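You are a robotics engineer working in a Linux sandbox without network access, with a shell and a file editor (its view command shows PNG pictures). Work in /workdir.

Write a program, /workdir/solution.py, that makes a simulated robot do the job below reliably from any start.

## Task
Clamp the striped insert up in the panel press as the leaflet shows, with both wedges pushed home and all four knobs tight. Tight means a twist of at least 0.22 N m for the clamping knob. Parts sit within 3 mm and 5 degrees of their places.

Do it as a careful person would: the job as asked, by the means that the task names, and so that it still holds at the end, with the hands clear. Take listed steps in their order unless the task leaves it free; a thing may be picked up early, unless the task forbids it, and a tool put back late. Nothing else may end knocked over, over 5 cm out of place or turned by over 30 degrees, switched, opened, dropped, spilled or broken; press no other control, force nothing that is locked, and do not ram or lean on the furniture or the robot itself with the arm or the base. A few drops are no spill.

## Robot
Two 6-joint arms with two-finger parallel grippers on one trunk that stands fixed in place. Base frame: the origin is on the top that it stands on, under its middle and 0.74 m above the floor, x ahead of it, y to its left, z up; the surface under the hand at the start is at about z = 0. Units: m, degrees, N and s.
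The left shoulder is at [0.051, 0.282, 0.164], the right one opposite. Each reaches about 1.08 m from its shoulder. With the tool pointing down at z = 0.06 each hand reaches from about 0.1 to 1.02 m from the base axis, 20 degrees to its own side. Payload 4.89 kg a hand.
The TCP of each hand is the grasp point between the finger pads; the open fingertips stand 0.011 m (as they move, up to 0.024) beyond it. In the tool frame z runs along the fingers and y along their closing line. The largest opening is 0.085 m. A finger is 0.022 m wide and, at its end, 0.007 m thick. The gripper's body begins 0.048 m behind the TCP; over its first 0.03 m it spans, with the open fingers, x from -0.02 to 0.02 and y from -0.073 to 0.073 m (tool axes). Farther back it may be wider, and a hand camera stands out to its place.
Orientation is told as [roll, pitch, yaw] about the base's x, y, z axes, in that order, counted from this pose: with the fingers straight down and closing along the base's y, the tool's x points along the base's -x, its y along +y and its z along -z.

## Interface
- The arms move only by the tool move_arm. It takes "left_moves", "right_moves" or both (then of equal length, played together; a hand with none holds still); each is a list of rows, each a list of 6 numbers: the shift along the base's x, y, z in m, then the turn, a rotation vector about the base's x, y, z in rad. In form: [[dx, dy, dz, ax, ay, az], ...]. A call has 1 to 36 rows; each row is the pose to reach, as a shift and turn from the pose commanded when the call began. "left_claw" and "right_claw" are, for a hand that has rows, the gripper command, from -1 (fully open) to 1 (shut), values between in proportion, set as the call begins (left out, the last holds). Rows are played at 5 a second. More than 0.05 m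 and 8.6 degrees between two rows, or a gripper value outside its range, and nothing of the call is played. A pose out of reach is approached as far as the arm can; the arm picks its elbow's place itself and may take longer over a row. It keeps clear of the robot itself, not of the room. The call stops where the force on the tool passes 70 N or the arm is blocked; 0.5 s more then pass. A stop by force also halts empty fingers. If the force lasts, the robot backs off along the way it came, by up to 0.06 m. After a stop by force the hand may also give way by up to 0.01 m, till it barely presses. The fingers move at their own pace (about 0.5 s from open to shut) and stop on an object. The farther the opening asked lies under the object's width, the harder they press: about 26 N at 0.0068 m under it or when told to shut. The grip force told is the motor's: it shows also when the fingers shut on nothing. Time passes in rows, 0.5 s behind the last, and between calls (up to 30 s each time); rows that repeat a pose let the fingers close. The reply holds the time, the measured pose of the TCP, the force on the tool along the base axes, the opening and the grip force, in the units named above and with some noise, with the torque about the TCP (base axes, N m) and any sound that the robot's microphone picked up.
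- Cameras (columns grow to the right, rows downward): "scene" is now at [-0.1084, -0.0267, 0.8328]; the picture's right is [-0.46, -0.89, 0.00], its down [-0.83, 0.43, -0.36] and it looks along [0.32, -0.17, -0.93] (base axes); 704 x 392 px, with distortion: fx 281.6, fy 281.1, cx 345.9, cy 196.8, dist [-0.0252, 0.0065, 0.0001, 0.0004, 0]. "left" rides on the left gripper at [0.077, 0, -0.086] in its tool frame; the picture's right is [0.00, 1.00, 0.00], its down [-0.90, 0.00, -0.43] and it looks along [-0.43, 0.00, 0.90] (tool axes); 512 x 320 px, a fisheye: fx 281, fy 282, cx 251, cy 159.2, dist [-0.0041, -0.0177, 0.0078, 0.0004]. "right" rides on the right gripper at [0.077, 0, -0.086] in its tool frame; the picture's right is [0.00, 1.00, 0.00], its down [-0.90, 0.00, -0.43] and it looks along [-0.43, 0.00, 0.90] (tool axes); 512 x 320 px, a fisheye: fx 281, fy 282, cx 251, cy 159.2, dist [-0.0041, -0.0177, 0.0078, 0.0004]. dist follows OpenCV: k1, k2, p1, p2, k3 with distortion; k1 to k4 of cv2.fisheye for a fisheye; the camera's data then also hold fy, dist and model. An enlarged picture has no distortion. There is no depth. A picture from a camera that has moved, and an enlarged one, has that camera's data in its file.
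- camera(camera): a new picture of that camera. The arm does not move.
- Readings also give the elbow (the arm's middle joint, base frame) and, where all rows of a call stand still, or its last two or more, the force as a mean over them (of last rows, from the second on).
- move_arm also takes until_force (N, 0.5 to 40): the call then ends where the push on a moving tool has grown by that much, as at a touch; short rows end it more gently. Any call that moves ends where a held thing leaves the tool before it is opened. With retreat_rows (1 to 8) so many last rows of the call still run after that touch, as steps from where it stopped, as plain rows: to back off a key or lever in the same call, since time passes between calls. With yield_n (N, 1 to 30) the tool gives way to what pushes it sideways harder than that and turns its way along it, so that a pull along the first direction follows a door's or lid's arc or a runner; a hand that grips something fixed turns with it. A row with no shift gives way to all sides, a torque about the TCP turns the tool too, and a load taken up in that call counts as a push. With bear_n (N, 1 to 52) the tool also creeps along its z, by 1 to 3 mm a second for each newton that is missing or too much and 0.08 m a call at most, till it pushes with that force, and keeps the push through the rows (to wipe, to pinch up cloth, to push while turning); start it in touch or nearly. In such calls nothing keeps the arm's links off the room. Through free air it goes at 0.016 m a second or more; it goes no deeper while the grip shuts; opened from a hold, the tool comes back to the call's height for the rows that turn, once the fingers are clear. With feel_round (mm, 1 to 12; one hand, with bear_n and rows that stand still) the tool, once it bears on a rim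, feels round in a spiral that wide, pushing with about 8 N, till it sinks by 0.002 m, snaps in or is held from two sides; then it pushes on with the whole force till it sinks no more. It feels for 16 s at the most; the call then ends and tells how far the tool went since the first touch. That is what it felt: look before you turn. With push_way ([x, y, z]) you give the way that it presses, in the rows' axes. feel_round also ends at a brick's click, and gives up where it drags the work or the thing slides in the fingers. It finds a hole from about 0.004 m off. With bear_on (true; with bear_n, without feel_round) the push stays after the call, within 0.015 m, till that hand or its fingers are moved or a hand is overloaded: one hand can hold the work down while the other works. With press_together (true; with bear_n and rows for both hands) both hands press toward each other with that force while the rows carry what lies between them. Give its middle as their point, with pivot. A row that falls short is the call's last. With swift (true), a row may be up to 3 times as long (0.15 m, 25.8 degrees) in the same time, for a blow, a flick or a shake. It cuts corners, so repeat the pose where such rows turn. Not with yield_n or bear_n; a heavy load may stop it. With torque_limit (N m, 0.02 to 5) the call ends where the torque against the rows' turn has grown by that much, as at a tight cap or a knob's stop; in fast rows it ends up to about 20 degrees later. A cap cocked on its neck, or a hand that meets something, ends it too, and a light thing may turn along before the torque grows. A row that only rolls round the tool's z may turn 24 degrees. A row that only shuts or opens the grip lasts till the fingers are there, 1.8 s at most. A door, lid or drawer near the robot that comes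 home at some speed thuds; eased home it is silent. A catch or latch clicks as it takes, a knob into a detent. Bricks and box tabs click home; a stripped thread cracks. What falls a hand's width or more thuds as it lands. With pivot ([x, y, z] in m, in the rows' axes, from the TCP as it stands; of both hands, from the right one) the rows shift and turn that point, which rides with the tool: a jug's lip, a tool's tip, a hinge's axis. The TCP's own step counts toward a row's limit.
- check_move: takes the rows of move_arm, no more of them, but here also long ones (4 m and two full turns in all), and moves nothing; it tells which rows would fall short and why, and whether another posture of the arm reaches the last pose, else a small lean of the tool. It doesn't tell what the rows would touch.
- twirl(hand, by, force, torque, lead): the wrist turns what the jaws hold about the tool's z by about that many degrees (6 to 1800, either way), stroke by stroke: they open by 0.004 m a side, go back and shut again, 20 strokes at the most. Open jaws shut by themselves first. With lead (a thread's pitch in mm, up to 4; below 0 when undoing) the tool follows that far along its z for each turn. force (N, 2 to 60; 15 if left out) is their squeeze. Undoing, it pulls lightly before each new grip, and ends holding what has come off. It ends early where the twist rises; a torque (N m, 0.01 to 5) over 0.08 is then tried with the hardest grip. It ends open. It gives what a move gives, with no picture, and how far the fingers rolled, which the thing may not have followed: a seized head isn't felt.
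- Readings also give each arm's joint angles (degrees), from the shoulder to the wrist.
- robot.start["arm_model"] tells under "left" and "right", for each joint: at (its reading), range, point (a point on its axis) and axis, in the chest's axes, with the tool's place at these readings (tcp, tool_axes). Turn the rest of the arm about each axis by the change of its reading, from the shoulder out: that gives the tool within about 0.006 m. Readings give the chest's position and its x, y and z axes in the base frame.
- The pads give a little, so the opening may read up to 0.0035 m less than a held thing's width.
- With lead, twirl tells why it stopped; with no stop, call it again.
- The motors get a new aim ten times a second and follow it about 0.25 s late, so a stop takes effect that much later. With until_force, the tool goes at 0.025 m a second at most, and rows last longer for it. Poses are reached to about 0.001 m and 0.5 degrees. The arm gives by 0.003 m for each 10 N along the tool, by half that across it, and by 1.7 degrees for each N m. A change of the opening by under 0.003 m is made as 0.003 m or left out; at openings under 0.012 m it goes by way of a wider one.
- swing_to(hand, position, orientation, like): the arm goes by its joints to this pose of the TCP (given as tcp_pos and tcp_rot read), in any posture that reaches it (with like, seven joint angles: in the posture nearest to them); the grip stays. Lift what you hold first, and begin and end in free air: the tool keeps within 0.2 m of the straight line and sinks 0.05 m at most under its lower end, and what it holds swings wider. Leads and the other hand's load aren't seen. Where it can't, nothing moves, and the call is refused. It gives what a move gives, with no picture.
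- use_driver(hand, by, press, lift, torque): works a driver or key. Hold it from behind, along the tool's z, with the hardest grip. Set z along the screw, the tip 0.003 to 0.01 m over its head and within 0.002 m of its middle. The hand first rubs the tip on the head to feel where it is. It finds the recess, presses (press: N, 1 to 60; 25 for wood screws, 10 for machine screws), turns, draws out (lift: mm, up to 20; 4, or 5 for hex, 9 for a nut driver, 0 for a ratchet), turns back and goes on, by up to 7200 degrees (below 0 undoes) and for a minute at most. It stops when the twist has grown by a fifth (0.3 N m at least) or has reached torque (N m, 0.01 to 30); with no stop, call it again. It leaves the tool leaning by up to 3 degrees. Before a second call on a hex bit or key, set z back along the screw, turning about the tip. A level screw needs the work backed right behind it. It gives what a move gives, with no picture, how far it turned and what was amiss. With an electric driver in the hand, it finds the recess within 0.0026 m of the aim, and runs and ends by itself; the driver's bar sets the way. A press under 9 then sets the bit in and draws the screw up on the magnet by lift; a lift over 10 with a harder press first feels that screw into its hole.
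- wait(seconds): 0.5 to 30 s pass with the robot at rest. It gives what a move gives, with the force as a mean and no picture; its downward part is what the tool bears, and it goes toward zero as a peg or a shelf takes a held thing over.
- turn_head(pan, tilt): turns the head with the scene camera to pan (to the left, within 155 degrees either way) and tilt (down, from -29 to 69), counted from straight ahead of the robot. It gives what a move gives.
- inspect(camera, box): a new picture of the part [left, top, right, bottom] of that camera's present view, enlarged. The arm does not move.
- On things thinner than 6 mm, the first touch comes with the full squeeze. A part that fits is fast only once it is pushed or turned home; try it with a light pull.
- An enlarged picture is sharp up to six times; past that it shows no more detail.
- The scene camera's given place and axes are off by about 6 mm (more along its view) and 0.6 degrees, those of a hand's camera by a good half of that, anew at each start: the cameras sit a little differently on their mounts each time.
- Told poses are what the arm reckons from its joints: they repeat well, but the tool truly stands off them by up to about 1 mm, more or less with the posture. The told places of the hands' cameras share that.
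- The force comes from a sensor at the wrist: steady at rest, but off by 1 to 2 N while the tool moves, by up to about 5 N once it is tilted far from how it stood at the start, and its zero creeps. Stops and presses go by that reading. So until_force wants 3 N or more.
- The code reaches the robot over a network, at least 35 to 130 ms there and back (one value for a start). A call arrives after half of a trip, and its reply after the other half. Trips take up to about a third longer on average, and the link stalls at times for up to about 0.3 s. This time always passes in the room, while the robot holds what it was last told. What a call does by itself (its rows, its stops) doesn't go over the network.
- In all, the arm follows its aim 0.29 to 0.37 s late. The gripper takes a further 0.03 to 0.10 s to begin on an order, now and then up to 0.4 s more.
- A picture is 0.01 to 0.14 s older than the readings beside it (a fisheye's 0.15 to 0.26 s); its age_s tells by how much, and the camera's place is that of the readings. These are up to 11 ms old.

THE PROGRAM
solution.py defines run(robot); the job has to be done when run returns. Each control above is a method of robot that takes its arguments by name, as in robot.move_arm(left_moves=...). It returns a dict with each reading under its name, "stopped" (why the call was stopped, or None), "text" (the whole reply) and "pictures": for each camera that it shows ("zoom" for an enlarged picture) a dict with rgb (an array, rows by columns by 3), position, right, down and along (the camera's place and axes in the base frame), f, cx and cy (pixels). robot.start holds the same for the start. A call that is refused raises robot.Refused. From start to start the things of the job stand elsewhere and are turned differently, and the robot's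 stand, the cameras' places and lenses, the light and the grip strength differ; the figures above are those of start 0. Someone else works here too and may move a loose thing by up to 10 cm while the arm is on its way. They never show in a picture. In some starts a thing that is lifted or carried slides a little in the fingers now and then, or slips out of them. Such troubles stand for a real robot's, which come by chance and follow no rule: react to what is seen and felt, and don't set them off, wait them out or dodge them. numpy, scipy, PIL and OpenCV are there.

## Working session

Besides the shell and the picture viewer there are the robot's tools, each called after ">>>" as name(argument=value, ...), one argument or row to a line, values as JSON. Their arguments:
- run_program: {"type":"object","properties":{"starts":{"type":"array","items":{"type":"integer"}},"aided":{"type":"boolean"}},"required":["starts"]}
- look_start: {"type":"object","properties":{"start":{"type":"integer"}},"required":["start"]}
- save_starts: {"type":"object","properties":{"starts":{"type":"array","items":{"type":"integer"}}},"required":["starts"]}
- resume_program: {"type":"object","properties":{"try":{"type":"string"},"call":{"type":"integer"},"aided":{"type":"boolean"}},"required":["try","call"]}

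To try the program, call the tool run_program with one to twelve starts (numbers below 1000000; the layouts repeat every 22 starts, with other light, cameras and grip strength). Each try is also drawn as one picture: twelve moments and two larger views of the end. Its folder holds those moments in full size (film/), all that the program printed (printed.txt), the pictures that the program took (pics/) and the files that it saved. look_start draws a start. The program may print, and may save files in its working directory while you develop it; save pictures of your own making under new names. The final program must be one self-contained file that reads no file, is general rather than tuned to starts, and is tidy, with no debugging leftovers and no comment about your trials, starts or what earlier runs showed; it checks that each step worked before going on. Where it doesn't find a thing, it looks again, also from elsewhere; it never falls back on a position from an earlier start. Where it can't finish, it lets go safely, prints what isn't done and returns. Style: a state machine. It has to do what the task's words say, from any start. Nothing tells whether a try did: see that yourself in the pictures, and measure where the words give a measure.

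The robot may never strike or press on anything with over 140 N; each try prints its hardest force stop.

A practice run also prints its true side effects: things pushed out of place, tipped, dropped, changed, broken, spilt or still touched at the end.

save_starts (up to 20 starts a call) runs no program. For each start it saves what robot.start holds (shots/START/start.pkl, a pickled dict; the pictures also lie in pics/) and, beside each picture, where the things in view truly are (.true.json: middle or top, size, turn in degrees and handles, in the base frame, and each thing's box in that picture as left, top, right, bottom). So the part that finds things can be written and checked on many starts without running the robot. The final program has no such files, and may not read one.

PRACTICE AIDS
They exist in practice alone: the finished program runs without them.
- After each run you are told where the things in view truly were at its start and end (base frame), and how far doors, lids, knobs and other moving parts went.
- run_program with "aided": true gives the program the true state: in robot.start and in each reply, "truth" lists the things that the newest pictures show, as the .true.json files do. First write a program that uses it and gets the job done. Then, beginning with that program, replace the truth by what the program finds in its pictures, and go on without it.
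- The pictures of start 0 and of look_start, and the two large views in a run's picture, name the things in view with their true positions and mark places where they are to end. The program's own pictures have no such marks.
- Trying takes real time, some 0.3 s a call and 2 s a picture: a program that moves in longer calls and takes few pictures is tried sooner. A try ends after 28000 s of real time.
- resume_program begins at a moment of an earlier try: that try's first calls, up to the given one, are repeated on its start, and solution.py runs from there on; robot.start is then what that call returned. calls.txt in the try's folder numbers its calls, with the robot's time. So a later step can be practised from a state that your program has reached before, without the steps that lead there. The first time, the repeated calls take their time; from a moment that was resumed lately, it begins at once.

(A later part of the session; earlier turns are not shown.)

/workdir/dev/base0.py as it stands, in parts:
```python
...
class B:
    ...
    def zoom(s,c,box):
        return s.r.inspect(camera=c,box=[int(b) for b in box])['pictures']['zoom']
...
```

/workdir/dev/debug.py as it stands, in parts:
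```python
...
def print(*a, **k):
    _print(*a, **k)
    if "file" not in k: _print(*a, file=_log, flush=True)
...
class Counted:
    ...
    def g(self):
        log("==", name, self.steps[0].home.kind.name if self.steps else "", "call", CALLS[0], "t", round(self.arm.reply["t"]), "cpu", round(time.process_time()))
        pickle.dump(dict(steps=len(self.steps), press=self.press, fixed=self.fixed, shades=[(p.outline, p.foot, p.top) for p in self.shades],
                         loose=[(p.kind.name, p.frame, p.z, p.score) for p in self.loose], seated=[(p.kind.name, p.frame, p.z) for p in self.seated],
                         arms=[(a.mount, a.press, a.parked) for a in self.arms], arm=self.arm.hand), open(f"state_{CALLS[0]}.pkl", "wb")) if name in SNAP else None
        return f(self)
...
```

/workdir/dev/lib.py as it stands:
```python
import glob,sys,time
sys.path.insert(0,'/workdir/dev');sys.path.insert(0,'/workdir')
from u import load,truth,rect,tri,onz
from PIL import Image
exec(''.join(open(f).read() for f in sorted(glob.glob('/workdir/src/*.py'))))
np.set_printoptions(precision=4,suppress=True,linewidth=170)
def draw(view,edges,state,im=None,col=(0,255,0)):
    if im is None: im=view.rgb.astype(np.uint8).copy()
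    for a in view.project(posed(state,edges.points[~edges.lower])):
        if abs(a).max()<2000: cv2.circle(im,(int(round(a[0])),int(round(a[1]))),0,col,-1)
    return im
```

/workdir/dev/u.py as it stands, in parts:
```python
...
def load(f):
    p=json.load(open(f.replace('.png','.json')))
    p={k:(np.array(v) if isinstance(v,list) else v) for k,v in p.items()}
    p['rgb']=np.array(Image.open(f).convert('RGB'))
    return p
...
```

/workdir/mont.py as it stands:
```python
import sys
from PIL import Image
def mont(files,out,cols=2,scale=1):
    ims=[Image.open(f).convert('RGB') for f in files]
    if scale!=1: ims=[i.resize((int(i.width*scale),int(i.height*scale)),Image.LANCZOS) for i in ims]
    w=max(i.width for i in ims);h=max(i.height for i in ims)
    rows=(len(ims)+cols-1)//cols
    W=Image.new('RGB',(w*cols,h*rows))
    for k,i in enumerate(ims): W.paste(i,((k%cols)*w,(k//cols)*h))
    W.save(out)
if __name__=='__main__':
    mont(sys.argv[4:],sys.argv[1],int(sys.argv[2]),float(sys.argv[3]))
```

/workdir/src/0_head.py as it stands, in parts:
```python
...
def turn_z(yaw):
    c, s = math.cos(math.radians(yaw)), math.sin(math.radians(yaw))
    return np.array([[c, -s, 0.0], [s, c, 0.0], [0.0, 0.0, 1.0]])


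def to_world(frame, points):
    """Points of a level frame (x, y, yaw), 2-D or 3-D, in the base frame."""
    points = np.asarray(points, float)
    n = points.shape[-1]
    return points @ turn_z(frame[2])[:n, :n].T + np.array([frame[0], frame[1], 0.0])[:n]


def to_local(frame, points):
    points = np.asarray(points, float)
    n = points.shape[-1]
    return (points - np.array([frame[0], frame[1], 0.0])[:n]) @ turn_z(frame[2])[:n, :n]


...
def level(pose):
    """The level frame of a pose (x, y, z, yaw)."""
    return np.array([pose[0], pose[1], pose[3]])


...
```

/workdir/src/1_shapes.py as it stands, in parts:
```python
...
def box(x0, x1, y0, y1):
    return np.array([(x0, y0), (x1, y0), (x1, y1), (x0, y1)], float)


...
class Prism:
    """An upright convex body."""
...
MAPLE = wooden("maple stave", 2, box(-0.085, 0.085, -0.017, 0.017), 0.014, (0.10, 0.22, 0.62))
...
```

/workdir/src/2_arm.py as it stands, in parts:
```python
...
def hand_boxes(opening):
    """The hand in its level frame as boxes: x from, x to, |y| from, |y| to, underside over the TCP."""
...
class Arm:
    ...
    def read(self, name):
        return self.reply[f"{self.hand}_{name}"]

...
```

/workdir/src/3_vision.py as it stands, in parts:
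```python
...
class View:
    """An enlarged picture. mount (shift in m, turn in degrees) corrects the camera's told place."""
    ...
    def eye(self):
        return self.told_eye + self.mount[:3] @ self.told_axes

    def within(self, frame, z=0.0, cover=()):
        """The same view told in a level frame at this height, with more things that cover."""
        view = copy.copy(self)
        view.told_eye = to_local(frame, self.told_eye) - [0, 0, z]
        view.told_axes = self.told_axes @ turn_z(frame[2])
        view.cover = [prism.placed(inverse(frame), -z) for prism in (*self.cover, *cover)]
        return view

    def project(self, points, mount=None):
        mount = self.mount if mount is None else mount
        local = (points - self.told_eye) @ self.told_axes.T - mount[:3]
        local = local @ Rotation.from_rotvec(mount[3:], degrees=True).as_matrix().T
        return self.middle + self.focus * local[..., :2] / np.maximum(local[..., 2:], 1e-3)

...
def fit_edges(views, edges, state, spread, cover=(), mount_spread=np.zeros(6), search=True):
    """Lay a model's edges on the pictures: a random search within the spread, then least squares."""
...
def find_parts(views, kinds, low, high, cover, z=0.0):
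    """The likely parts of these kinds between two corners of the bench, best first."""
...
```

```bash
cd /workdir && ls runs/010_start0; cat runs/010_start0/log.txt | cut -c1-200 | tail -48; for s in 2 6 17; do grep -E "fit (meas|calib)|until|==" runs/010_start$s/log.txt | cut -c1-190; done
```

```text
calls.txt
film
film.png
log.txt
pics
printed.txt
solution.py
state_45.pkl
== approach maple stave call 45 t 85 cpu 20
   # 46 r 36 [  0.1655  -0.8513   0.38   -93.8103]   err [ 0.   0.3 -0.1] F [0.5 0.  0. ] w 0.085  
   # 47 r 12 [  -0.317    -0.6999    0.38   -160.    ]   err [-0.4  0.8  0.1] F [-0.2 -0.8 -0.5] w 0.085  
   # 48 l 29 [ 0.4369  0.2671  0.38   -2.8855]   err [-0.5 -1.  -0.4] F [-0.4  0.  -0.1] w 0.085  
   # 49 l 2 [  0.3924   0.1921   0.38   -15.    ]   err [-0.1 -0.4 -0.4] F [ 0.2 -0.2 -0.6] w 0.085  
   # 50 check ["row 24 (row 24: the arm would meet the robot's body; short by 0.014 m and 0.0 degrees; no clear posture reaches the last pose from here; it does with the tool turned by [-10.0, 11.0, 0
   # 51 check ["row 24 (row 24: the arm would meet the robot's body; short by 0.014 m and 0.0 degrees; no clear posture reaches the last pose from here; it does with the tool turned by [-10.0, 11.0, 0
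   # 52 check ["row 24 (row 24: the arm would meet the robot's body; short by 0.014 m and 0.0 degrees; no clear posture reaches the last pose from here; it does with the tool turned by [-10.0, 11.0, 0
   # 53 check ["row 24 (row 24: the arm would meet the robot's body; short by 0.014 m and 0.0 degrees; no clear posture reaches the last pose from here; it does with the tool turned by [-10.0, 11.0, 0
   # 54 check ["row 23 (row 23: the arm would meet the robot's body; short by 0.014 m and 0.0 degrees; no clear posture reaches the last pose from here; it does with the tool turned by [-10.0, 11.0, 0
   # 55 check ["row 24 (row 24: the arm would meet the robot's body; short by 0.015 m and 0.0 degrees; no clear posture reaches the last pose from here; it does with the tool turned by [-10.0, 11.0, 0
   # 56 check ["row 24 (row 24: the arm would meet the robot's body; short by 0.015 m and 0.0 degrees; no clear posture reaches the last pose from here; it does with the tool turned by [-10.0, 11.0, 0
   # 57 check ["row 24 (row 24: the arm would meet the robot's body; short by 0.015 m and 0.0 degrees; no clear posture reaches the last pose from here; it does with the tool turned by [-10.0, 11.0, 0
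   # 58 check ["row 24 (row 24: the arm would meet the robot's body; short by 0.015 m and 0.0 degrees; no clear posture reaches the last pose from here; it does with the tool turned by [-10.0, 11.0, 0
   # 59 check ["row 23 (row 23: the arm would meet the robot's body; short by 0.015 m and 0.0 degrees; no clear posture reaches the last pose from here; it does with the tool turned by [-10.0, 11.0, 0
   # 60 check ["row 24 (row 24: the arm would meet the robot's body; short by 0.016 m and 0.0 degrees; no clear posture reaches the last pose from here; it does with the tool turned by [-10.0, 11.0, 0
   # 61 check ["row 24 (row 24: the arm would meet the robot's body; short by 0.016 m and 0.0 degrees; no clear posture reaches the last pose from here; it does with the tool turned by [-10.0, 11.0, 0
   # 62 check ["row 24 (row 24: the arm would meet the robot's body; short by 0.016 m and 0.0 degrees; no clear posture reaches the last pose from here; it does with the tool turned by [-10.0, 11.0, 0
   # 63 check ["row 24 (row 24: the arm would meet the robot's body; short by 0.016 m and 0.0 degrees; no clear posture reaches the last pose from here; it does with the tool turned by [-10.0, 11.0, 0
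   # 64 check ["row 23 (row 23: the arm would meet the robot's body; short by 0.016 m and 0.0 degrees; no clear posture reaches the last pose from here; it does with the tool turned by [-10.0, 11.0, 0
   # 65 check ["row 24 (row 24: the arm would meet the robot's body; short by 0.016 m and 0.0 degrees; no clear posture reaches the last pose from here; it does with the tool turned by [-10.0, 11.0, 0
   # 66 check ["row 24 (row 24: the arm would meet the robot's body; short by 0.016 m and 0.0 degrees; no clear posture reaches the last pose from here; it does with the tool turned by [-10.0, 11.0, 0
   # 67 check ["row 23 (row 23: the arm would meet the robot's body; short by 0.016 m and 0.0 degrees; no clear posture reaches the last pose from here; it does with the tool turned by [-10.0, 11.0, 0
   # 68 check ["row 23 (row 23: the arm would meet the robot's body; short by 0.016 m and 0.0 degrees; no clear posture reaches the last pose from here; it does with the tool turned by [-10.0, 11.0, 0
   # 69 check ["row 23 (row 23: the arm would meet the robot's body; short by 0.016 m and 0.0 degrees; no clear posture reaches the last pose from here; it does with the tool turned by [-10.0, 11.0, 0
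   # 71 l 21 [   0.2548   -0.1977    0.1812 -175.323 ] 0.048  err [-0.2 -0.4 -0.1] F [-0.4  0.6 -0.2] w 0.0484  
   # 72 l 9 [   0.2089   -0.3276    0.115  -228.7639] 0.048  err [-0.  -0.5 -0.2] F [-0.4  0.3  0.2] w 0.0484  
   # 73 inspect {'camera': 'left', 'box': [102, 0, 398, 265]}
== pick maple stave call 73 t 130 cpu 20
   # 75 l 3 [   0.2079   -0.3295    0.115  -228.7141] 0.048  err [ 0.1 -0.5 -0.1] F [-0.3  0.5  0.1] w 0.0484  
   # 76 l 3 [   0.2079   -0.3295    0.0624 -228.7141]   err [ 0.3 -0.8  0. ] F [-0.6 -0.5  0.5] w 0.0484  
   # 77 l 9 [   0.2079   -0.3295    0.0274 -228.7141]  {'until_force': 6.0} err [-0.2 -0.4 -0.1] F [ 0.8 -0.3  0.2] w 0.0484  
   # 78 l 3 [   0.2079   -0.3295    0.0274 -228.7141] 0.0  err [-0.2 -0.5  0. ] F [ 0.2 -1.  -0.1] w 0.0339  
   # 79 l 3 [   0.2079   -0.3295    0.0574 -228.7141]   err [-0.1 -0.4 -0.5] F [-0.1  0.  -0.2] w 0.0339  
== carry maple stave call 79 t 138 cpu 20
   # 81 l 22 [  0.3461  -0.0607   0.1214 -90.1032]   err [-0.4 -0.5 -0.3] F [-0.1  0.5 -0.7] w 0.0339  
== seat maple stave call 81 t 144 cpu 20
   # 82 inspect {'camera': 'left', 'box': [139, 0, 364, 249]}
   fit measure_load d [-3.17 -0.88  0.25 -0.1   0.44  0.  ] sup 0.89 57
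   fit measure_load d [-0.21  0.2   0.    0.04  0.    0.  ] sup 0.95 199
   # 83 l 6 [  0.3467  -0.0637   0.0702 -89.9633]   err [ 0.1 -0.3 -0.2] F [-0.2  0.  -0.7] w 0.0339  
   # 84 inspect {'camera': 'left', 'box': [156, 0, 348, 250]}
   fit measure_load d [-1.53  0.24  0.07 -0.08  0.04  0.  ] sup 0.95 57
   fit measure_load d [-0.23  0.28  0.    0.04  0.    0.  ] sup 0.84 106
   # 85 l 3 [  0.3464  -0.0651   0.0681 -89.8883]   err [ 0.5 -0.1 -0.2] F [-0.2 -0.1 -0.1] w 0.0339  
   # 86 l 7 [  0.3464  -0.0651   0.0491 -89.8883]  {'until_force': 6.0} err [-0.  -0.8  7. ] F [-0.7  0.2  3. ] w 0.0339 stopped in row 7 (left hand): the force on the tool changed by as much as was a
maple stave: 5.0 mm over its seat
seat: the maple stave doesn't go down
== survey maple stave call 0 t 0 cpu 0
   fit calibrate d [-6.7  10.46 -0.72  0.42  0.    0.  ] sup 0.96 689
   fit calibrate d [ 1.24 -1.89  0.   -0.17  0.    0.  ] sup 0.96 3434 [-1.78 -0.9  -0.79  0.44  0.03 -0.06]
   fit calibrate d [-2.29  0.01  4.77 -0.48  0.    0.  ] sup 0.94 695
   fit calibrate d [ 3.22 -0.35  0.    0.2   0.    0.  ] sup 0.95 3418 [-1.01 -0.15  5.35  0.21 -0.13  0.14]
== approach maple stave call 45 t 87 cpu 19
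== pick maple stave call 48 t 106 cpu 20
   # 52 r 9 [  0.4255  -0.3449   0.0274 -88.1837]  {'until_force': 6.0} err [0.3 0.7 0. ] F [-0.3 -0.3  0.4] w 0.0433  
== carry maple stave call 54 t 114 cpu 20
== seat maple stave call 56 t 117 cpu 20
   fit measure_load d [ 0.55 -0.02 -0.54  0.19 -0.01  0.  ] sup 1.0 53
   fit measure_load d [-0.15 -0.28  0.   -0.03  0.    0.  ] sup 0.91 151
   fit measure_load d [-0.21  0.16 -0.35 -0.02  0.13  0.  ] sup 1.0 53
   fit measure_load d [-0.18  0.    0.   -0.02  0.    0.  ] sup 0.88 110
   # 61 r 7 [  0.3471  -0.1083   0.0503 -90.3151]  {'until_force': 6.0} err [0.4 0.  1. ] F [-0.7  0.   3.4] w 0.0338  
== push_up maple stave call 63 t 125 cpu 20
   # 65 r 6 [  0.3124  -0.1196   0.0512 -90.1228]  {'until_force': 6.0} err [-0.3  0.2 -0.8] F [-0.1 -0.3  0.3] w 0.0  
   # 66 r 9 [  0.3389  -0.1197   0.0512 -90.1228]  {'until_force': 15.0} err [-3.2  0.5 -1. ] F [-12.6   0.    2.3] w 0.0  
== check maple stave call 67 t 132 cpu 20
== approach walnut strip call 69 t 134 cpu 20
== pick walnut strip call 72 t 136 cpu 20
   # 76 r 9 [  0.3696  -0.3688   0.0285 -82.8666]  {'until_force': 6.0} err [ 0.   0.3 -1.1] F [-0.1 -0.1  0.3] w 0.0281  
== carry walnut strip call 78 t 144 cpu 20
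== seat walnut strip call 80 t 148 cpu 20
   fit measure_load d [-0.75  0.03 -1.11 -0.02  0.15  0.  ] sup 1.0 47
   fit measure_load d [-0.27  0.1   0.   -0.01  0.    0.  ] sup 1.0 108
   fit measure_load d [-0.8  -0.06  0.06  0.02 -0.26  0.  ] sup 0.96 47
   fit measure_load d [-0.   -0.02  0.   -0.02  0.    0.  ] sup 1.0 38
   # 85 r 7 [  0.3234  -0.1102   0.0505 -90.1406]  {'until_force': 6.0} err [0.4 0.2 5.9] F [ 0.1 -0.3  0.5] w 0.0141 stopped in row 7 (right hand): the force on the tool changed by as much 
== survey maple stave call 0 t 0 cpu 0
   fit calibrate d [  7.2  -11.61  -0.26  -0.58   0.     0.  ] sup 0.96 659
   fit calibrate d [-2.15  2.16  0.    0.14  0.    0.  ] sup 0.96 3257 [ 1.75 -1.72 -1.23 -0.04 -0.08  0.1 ]
   fit calibrate d [-2.47 -0.43  5.98 -0.01  0.    0.  ] sup 0.92 700
   fit calibrate d [ 3.69  0.86  0.   -0.12  0.    0.  ] sup 0.95 3416 [ 2.04 -1.06  6.29  0.33  0.24 -0.11]
== approach maple stave call 45 t 85 cpu 20
== pick maple stave call 52 t 126 cpu 20
   # 56 l 9 [ 0.0378 -0.2356  0.0274 -3.8657]  {'until_force': 6.0} err [-0.2 -0.3  0.4] F [-0.6 -0.7 -0.2] w 0.0484  
== carry maple stave call 58 t 134 cpu 20
== seat maple stave call 60 t 138 cpu 20
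   fit measure_load d [-2.6  -0.56 -0.53  0.14 -0.01  0.  ] sup 0.98 56
   fit measure_load d [ 0.03 -0.3   0.    0.02  0.    0.  ] sup 0.91 201
   fit measure_load d [-1.67 -0.4   0.14 -0.12  0.3   0.  ] sup 0.89 65
   fit measure_load d [ 0.24 -0.04  0.    0.    0.    0.  ] sup 0.79 108
   # 65 l 7 [  0.3467  -0.1135   0.0504 -89.9632]  {'until_force': 6.0} err [-0.3 -0.6  6.6] F [ 0.1 -1.3  0.5] w 0.0341 stopped in row 7 (left hand): the force on the tool changed by as muc
== survey maple stave call 0 t 0 cpu 0
   fit calibrate d [-0.33  5.65  7.4   0.27  0.    0.  ] sup 0.97 685
   fit calibrate d [0.14 1.02 0.   0.11 0.   0.  ] sup 0.96 3413 [ 1.83 -3.33  6.83  0.02  0.11  0.23]
   fit calibrate d [ 4.25 -1.57 -5.38 -0.31  0.    0.  ] sup 0.95 692
   fit calibrate d [-5.    0.71  0.    0.12  0.    0.  ] sup 0.94 3424 [ 1.86 -2.19 -7.64  0.06  0.16  0.23]
== approach maple stave call 45 t 83 cpu 19
== pick maple stave call 48 t 102 cpu 19
   # 52 r 9 [  0.4135  -0.3507   0.0274 -90.9888]  {'until_force': 6.0} err [ 0.4 -0.5 -0.4] F [ 0.4 -0.2  0. ] w 0.0479  
== carry maple stave call 54 t 110 cpu 19
== seat maple stave call 56 t 113 cpu 19
   fit measure_load d [-3.65  0.1  -0.54  0.05  0.04  0.  ] sup 0.88 56
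   fit measure_load d [-0.18 -0.39  0.    0.    0.    0.  ] sup 0.96 202
   fit measure_load d [-1.52  0.14 -0.09  0.    0.49  0.  ] sup 0.93 58
   fit measure_load d [ 0.01  0.06  0.   -0.02  0.    0.  ] sup 0.9 110
   # 61 r 7 [  0.3471  -0.1141   0.0496 -90.0519]  {'until_force': 6.0} err [ 0.3 -0.3  6.5] F [0.5 0.4 0.9] w 0.0338 stopped in row 7 (right hand): the force on the tool changed by as much 
```

```bash
cd /workdir && ls runs/010_start0/pics | tail -8 | tr '\n' ' '; python3 mont.py /tmp/m1.png 3 0.8 $(ls runs/010_start0/pics/*zoom.png | tail -3) $(ls runs/010_start17/pics/*zoom.png | tail -3)
```

```text
056_zoom.json 056_zoom.png 087_zoom.json 087_zoom.png 098_zoom.json 098_zoom.png 100_zoom.json 100_zoom.png 
```

View /tmp/m1.png

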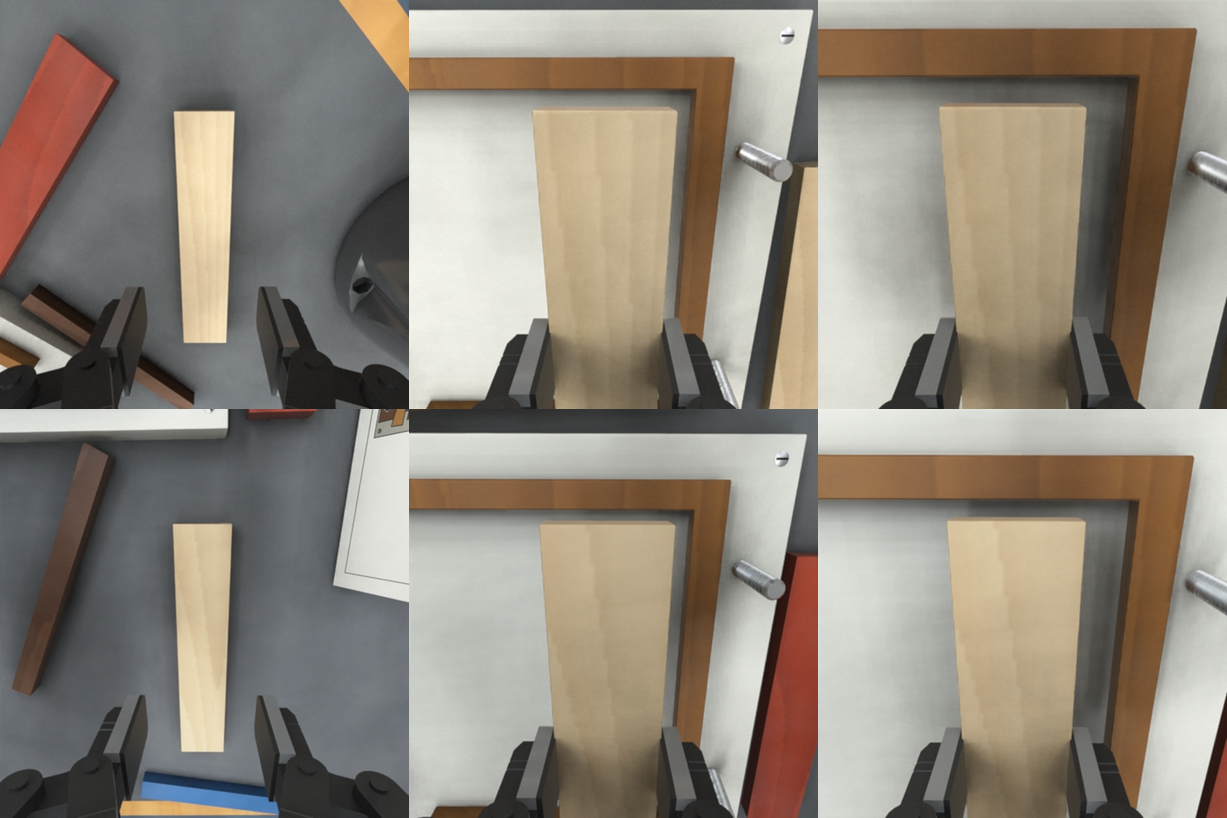

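```bash
cd /workdir/dev && cat > /tmp/a.py <<'EOF'
import sys,pickle; sys.path.insert(0,'/workdir/dev')
from lib import *
d='/workdir/runs/010_start0/'
S=pickle.load(open(d+'state_45.pkl','rb')); mount,press,_=S['arms'][0]; print(mount,press)
ims=[]
for f,pose in (('098',(0.3457,-0.0612,0.1211,-90.1)),('100',(0.3468,-0.064,0.070,-89.96))):
    p=load(d+f'pics/{f}_zoom.png'); print({k:p[k] for k in p if k!='rgb'})
    v=View(p,mount).within(level(pose),pose[2]); print(v.eye)
    st=np.array([.011,0,-.0274,0,0,0])
    im=draw(v,MAPLE.edges,st)
    cov=[Prism(flip(box(*row[:4])), row[4], 0.078) for row in hand_boxes(.034)[:5] for flip in (np.array, mirrored)]
    r=fit_edges([v],MAPLE.edges,st,[.008,.0007,.002,.7,2,0],cov); print(r)
    ims.append(draw(v,MAPLE.edges,r.state,im,(255,0,0)))
Image.fromarray(np.hstack(ims)).save('/tmp/m1.png')
EOF
python3 /tmp/a.py
```

```text
[ 0.0012 -0.0023 -0.0012  0.1593 -0.2636 -0.1636] [ 0.303  -0.0716 -0.1032]
{'position': array([0.345 , 0.0149, 0.2075]), 'right': array([ 1.    , -0.003 ,  0.0039]), 'down': array([-0.0044, -0.9032,  0.4292]), 'along': array([ 0.0023, -0.4293, -0.9032]), 'f': 496.0, 'cx': 254.6, 'cy': 337.9, 'age_s': 0.178}
[-0.0787  0.0004  0.0865]
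Fit(state=array([ 0.0078, -0.0009, -0.0271, -0.1965,  0.4343,  0.    ]), mount=array([ 0.0012, -0.0023, -0.0012,  0.1593, -0.2636, -0.1636]), support=0.8947368421052632, count=57)
{'position': array([0.3464, 0.0118, 0.1564]), 'right': array([ 1.    , -0.0039,  0.0037]), 'down': array([-0.005 , -0.9031,  0.4293]), 'along': array([ 0.0017, -0.4293, -0.9031]), 'f': 503.3, 'cx': 253.4, 'cy': 336.3, 'age_s': 0.168}
[-0.0784  0.0009  0.0865]
Fit(state=array([ 0.0062, -0.0005, -0.0273, -0.2943,  0.2324,  0.    ]), mount=array([ 0.0012, -0.0023, -0.0012,  0.1593, -0.2636, -0.1636]), support=0.9298245614035088, count=57)
```

View /tmp/m1.png

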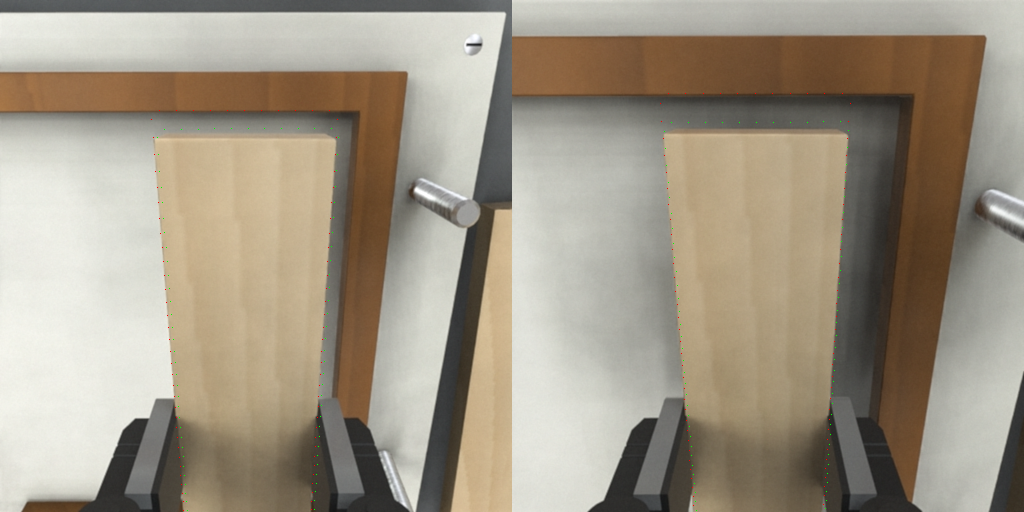

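```bash
cd /workdir/dev && cat > /tmp/a.py <<'EOF'
import sys,pickle; sys.path.insert(0,'/workdir/dev')
from lib import *
ims=[]
for s,ai in ((0,0),(17,1),(6,0),(2,1)):
    d=f'/workdir/runs/010_start{s}/'
    S=pickle.load(open(d+'state_45.pkl','rb')); mount,press,_=S['arms'][ai]; print(s,[a[1] for a in S['arms']],mount)
    fs=sorted(glob.glob(d+'pics/*zoom.png'))[14:17]
    v=View(load(fs[0]),mount)
    c=v.eye[:2]+v.told_axes[1,:2]*.09
    P=find_parts([v],[MAPLE],c-.14,c+.14,[]); p=P[0]; print(' hover',p.frame,p.score)
    f=fit_edges([v],MAPLE.edges,p.state,[.002,.002,.004,1,0,0]); print('  free z',f.state,f.support)
    for f in fs[1:]:
        v=View(load(f),mount); col=v.logs[:,235:275].mean(1); g=np.linalg.norm(np.gradient(col,axis=0),axis=1)
        pk=[i for i in range(3,200) if g[i]>g[i-1] and g[i]>=g[i+1] and g[i]>.015]
        yaw=math.degrees(math.atan2(v.told_axes[1,1],v.told_axes[1,0]))
        tcp=v.told_eye+to_world((0,0,yaw),[.077,0,-.086])
        w=v.within((*tcp[:2],yaw),tcp[2]); xs=np.arange(-.1,-.05,.0001); vv=w.project(np.column_stack([xs,0*xs,0*xs-.0134]))[:,1]
        print('  eye',w.eye,[(i,round(float(g[i]),2),round(float(np.interp(i,vv,xs))*1e3,1)) for i in pk])
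EOF
python3 /tmp/a.py; python3 - <<'EOF'
import pickle,numpy as np
from scipy.spatial.transform import Rotation
for s in (0,17,6,2):
    st=pickle.load(open(f'/workdir/shots/{s}/start.pkl','rb'))
    for h in ('left','right'):
        p=st['pictures'][h]; R=Rotation.from_euler('xyz',st[h+'_tcp_rot'],degrees=True).as_matrix()
        print(s,h,((np.array(p['position'])-st[h+'_tcp_pos'])@R).round(4))
EOF
```

```text
0 [array([ 0.303 , -0.0716, -0.1032]), array([ 0.304 , -0.0699, -0.0355])] [ 0.0012 -0.0023 -0.0012  0.1593 -0.2636 -0.1636]
 hover [  0.2006  -0.3212 131.2897] 0.9491424
  free z [  0.2007  -0.3213   0.0021 131.2574   0.       0.    ] 0.9191176470588235
  eye [-0.0796  0.0012  0.0861] [(12, 0.46, -93.1), (62, 0.02, -85.7), (71, 0.32, -84.3), (110, 0.13, -78.0), (112, 0.12, -77.7), (118, 0.09, -76.7), (125, 0.03, -75.5), (133, 0.06, -74.1), (138, 0.1, -73.3), (141, 0.02, -72.7)]
  eye [-0.0796  0.0012  0.0861] [(36, 0.32, -88.7), (93, 0.16, -79.9), (104, 0.08, -78.2), (111, 0.03, -77.0), (128, 0.18, -74.2), (133, 0.17, -73.3)]
17 [array([ 0.305 , -0.1192,  0.2068]), array([ 0.3043, -0.12  ,  0.0249])] [ 0.0019 -0.0022 -0.0076  0.0564  0.1587  0.2279]
 hover [ 0.4134 -0.3617 89.0112] 0.93041635
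  free z [ 0.4134 -0.3617  0.0002 89.0062  0.      0.    ] 1.0
  eye [-0.0823  0.0018  0.092 ] [(8, 0.03, -97.4), (10, 0.02, -97.1), (30, 0.61, -94.0), (34, 0.02, -93.4), (82, 0.03, -85.6), (88, 0.34, -84.6), (124, 0.13, -78.2), (126, 0.12, -77.9), (132, 0.09, -76.8), (139, 0.15, -75.5), (144, 0.12, -74.6)]
  eye [-0.0823  0.0018  0.092 ] [(51, 0.02, -89.7), (58, 0.37, -88.5), (111, 0.16, -79.7), (123, 0.07, -77.5), (135, 0.22, -75.4), (140, 0.15, -74.5)]
6 [array([ 0.3026, -0.1202,  0.0595]), array([ 0.3038, -0.1198, -0.0777])] [ 0.0017 -0.0017 -0.0012 -0.0397 -0.0848  0.0976]
 hover [  0.0488  -0.2364 176.1342] 0.9415123
  free z [  0.0488  -0.2364  -0.0004 176.1307   0.       0.    ] 1.0
  eye [-0.0791  0.0017  0.0864] [(11, 0.02, -93.1), (17, 0.7, -92.2), (59, 0.02, -86.0), (66, 0.02, -84.9), (76, 0.41, -83.3), (80, 0.02, -82.7), (114, 0.12, -77.2), (116, 0.14, -76.8), (119, 0.07, -76.3), (123, 0.07, -75.6), (134, 0.19, -73.8), (138, 0.09, -73.1)]
  eye [-0.0791  0.0017  0.0864] [(31, 0.02, -89.2), (35, 0.02, -88.6), (44, 0.42, -87.3), (49, 0.02, -86.6), (100, 0.15, -78.6), (102, 0.15, -78.3), (104, 0.12, -78.0), (106, 0.05, -77.7), (110, 0.04, -77.0), (114, 0.05, -76.4), (120, 0.03, -75.4), (129, 0.33, -73.8), (134, 0.13, -73.0)]
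2 [array([ 0.3035, -0.1193,  0.162 ]), array([ 0.3044, -0.1196, -0.1228])] [-0.001  -0.0002  0.0053  0.2087 -0.1254  0.1433]
 hover [ 0.4259 -0.3559 91.8161] 0.9032905
  free z [ 0.4259 -0.3559  0.0001 91.8112  0.      0.    ] 1.0
  eye [-0.0748 -0.001   0.0811] [(48, 0.02, -82.4), (59, 0.39, -80.9), (100, 0.18, -74.7), (108, 0.47, -73.4)]
  eye [-0.0748 -0.001   0.0811] [(28, 0.02, -84.3), (34, 0.42, -83.5), (38, 0.02, -82.9), (95, 0.26, -74.6), (98, 0.15, -74.2), (102, 0.66, -73.6)]
0 left [-0.0774 -0.0006  0.0861]
0 right [-0.0768  0.0004  0.0849]
17 left [-0.0762  0.      0.0863]
17 right [-0.0769 -0.0003  0.0851]
6 left [-0.0779 -0.0001  0.0863]
6 right [-0.0766  0.0002  0.0851]
2 left [-0.0773  0.0002  0.0863]
2 right [-0.0767  0.      0.0851]
```

```bash
cd /workdir/dev && cat > /tmp/a.py <<'EOF'
import sys,pickle,re; sys.path.insert(0,'/workdir/dev')
from lib import *
for s in (0,17):
    d=f'/workdir/runs/010_start{s}/'
    fs=sorted(glob.glob(d+'pics/*zoom.png')); L=open(d+'log.txt').read().split('\n'); k=0
    for i,l in enumerate(L):
        if 'inspect' in l:
            p=load(fs[k]); k+=1
            if 'scene' in l: continue
            m=[x for x in L[:i] if ' err ' in x][-1]; a,e=[np.array(x.split(),float) for x in re.findall(r'\[([^\]]*)\]',m)[:2]]
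            tcp=a[:3]+e/1e3
            R=np.array([p['right'],p['down'],p['along']])
            print(s,m.split()[2],a,'lvl',to_local((*tcp[:2],a[3]),p['position'])-[0,0,tcp[2]],'cam',(p['position']-tcp)@R.T,p['along']@turn_z(a[3]))
EOF
python3 /tmp/a.py
```

```text
0 l [ 0.3053 -0.014   0.24    0.3682] lvl [-0.0774 -0.0005  0.086 ] cam [-0.0006 -0.0329 -0.1109] [ 0.43   -0.0005 -0.9028]
0 l [ 0.3063 -0.164   0.18    0.3682] lvl [-0.0772 -0.0005  0.0863] cam [-0.0007 -0.0327 -0.1111] [ 0.4292 -0.0007 -0.9032]
0 l [  0.3058  -0.094    0.16   -89.6318] lvl [-0.0764 -0.0007  0.0862] cam [-0.0007 -0.0316 -0.1108] [ 0.4328  0.0003 -0.9015]
0 l [   0.2757   -0.0742    0.16   -169.6318] lvl [-0.0759  0.0001  0.0865] cam [ 0.0006 -0.0315 -0.1107] [ 0.429   0.0048 -0.9033]
0 l [ 0.3355 -0.0439  0.14   80.3682] lvl [-0.0772  0.0004  0.0866] cam [ 0.0006 -0.0328 -0.1112] [ 0.4265  0.0028 -0.9044]
0 r [ 0.3029 -0.1316  0.24   -0.1032] lvl [-0.0771  0.0007  0.0851] cam [ 0.0002 -0.033  -0.11  ] [ 0.4302 -0.0042 -0.9027]
0 r [ 0.3032  0.0184  0.18   -0.1032] lvl [-0.0769  0.0008  0.0851] cam [ 0.0003 -0.0329 -0.1099] [ 0.4296 -0.0041 -0.903 ]
0 r [ 0.3031 -0.0516  0.16   89.8968] lvl [-0.0769 -0.0001  0.085 ] cam [ 0.0001 -0.0328 -0.1098] [ 0.431   0.0033 -0.9024]
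0 r [  0.273   -0.0716   0.16   169.8968] lvl [-0.077   0.0004  0.0849] cam [-0.     -0.0329 -0.1098] [ 0.4308 -0.0042 -0.9025]
0 r [  0.333   -0.1017   0.14   -80.1032] lvl [-0.0771  0.0003  0.085 ] cam [ 0.0001 -0.0333 -0.1098] [ 0.4283 -0.0016 -0.9037]
0 l [   0.2089   -0.3276    0.115  -228.7639] lvl [-0.0768  0.0005  0.0864] cam [ 0.0007 -0.0321 -0.111 ] [ 0.4301  0.0014 -0.9028]
0 l [  0.3461  -0.0607   0.1214 -90.1032] lvl [-0.0761 -0.0008  0.0864] cam [-0.0006 -0.0316 -0.1107] [ 0.4293  0.0031 -0.9032]
0 l [  0.3467  -0.0637   0.0702 -89.9633] lvl [-0.0758 -0.0004  0.0864] cam [-0.0004 -0.0314 -0.1106] [ 0.4293  0.0014 -0.9031]
17 l [ 0.3054 -0.0659  0.24   -0.1729] lvl [-0.0761 -0.      0.0864] cam [ 0.0002 -0.0316 -0.1107] [ 0.4297  0.0022 -0.903 ]
17 l [ 0.305  -0.2159  0.18   -0.1729] lvl [-0.076  -0.0004  0.0864] cam [-0.0002 -0.0315 -0.1107] [ 0.4296  0.0023 -0.9031]
17 l [  0.3052  -0.1459   0.16   -90.1729] lvl [-0.0768  0.0008  0.0862] cam [ 0.0008 -0.0323 -0.1109] [ 0.4301  0.0003 -0.9028]
17 l [   0.2752   -0.1258    0.16   -170.1729] lvl [-0.0778 -0.0001  0.0858] cam [ 0.0001 -0.0331 -0.111 ] [ 0.432   0.0022 -0.9019]
17 l [ 0.3353 -0.0959  0.14   79.8271] lvl [-0.0767 -0.0002  0.086 ] cam [-0.0001 -0.032  -0.1107] [ 0.4317  0.0017 -0.902 ]
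17 r [ 0.3053 -0.1792  0.24    0.2068] lvl [-0.0771 -0.0005  0.0852] cam [-0.     -0.0328 -0.1101] [ 0.4312  0.0037 -0.9022]
17 r [ 0.3047 -0.0292  0.18    0.2068] lvl [-0.0768 -0.0006  0.0851] cam [-0.0001 -0.0326 -0.1099] [ 0.4309  0.0036 -0.9024]
17 r [ 0.305  -0.0992  0.16   90.2068] lvl [-0.0765  0.0002  0.0852] cam [ 0.0001 -0.0326 -0.1098] [ 0.429  -0.0011 -0.9033]
17 r [  0.275   -0.1193   0.16   170.2068] lvl [-0.077   0.0003  0.0853] cam [ 0.0003 -0.0329 -0.1101] [ 0.4295 -0.0016 -0.9031]
17 r [  0.3352  -0.1491   0.14   -79.7932] lvl [-0.0764  0.      0.0855] cam [ 0.0002 -0.0324 -0.11  ] [ 0.4282  0.0002 -0.9037]
17 r [  0.4138  -0.3505   0.115  -90.9915] lvl [-0.0763  0.0003  0.0853] cam [ 0.0001 -0.0325 -0.1097] [ 0.4277 -0.0026 -0.9038]
17 r [  0.3473  -0.109    0.121  -89.9751] lvl [-0.0765 -0.0001  0.0851] cam [ 0.0001 -0.0325 -0.1097] [ 0.4298  0.0019 -0.903 ]
17 r [  0.347   -0.1131   0.0705 -90.0267] lvl [-0.0767 -0.0001  0.0852] cam [ 0.0001 -0.0326 -0.1099] [ 0.43    0.0025 -0.9028]
```

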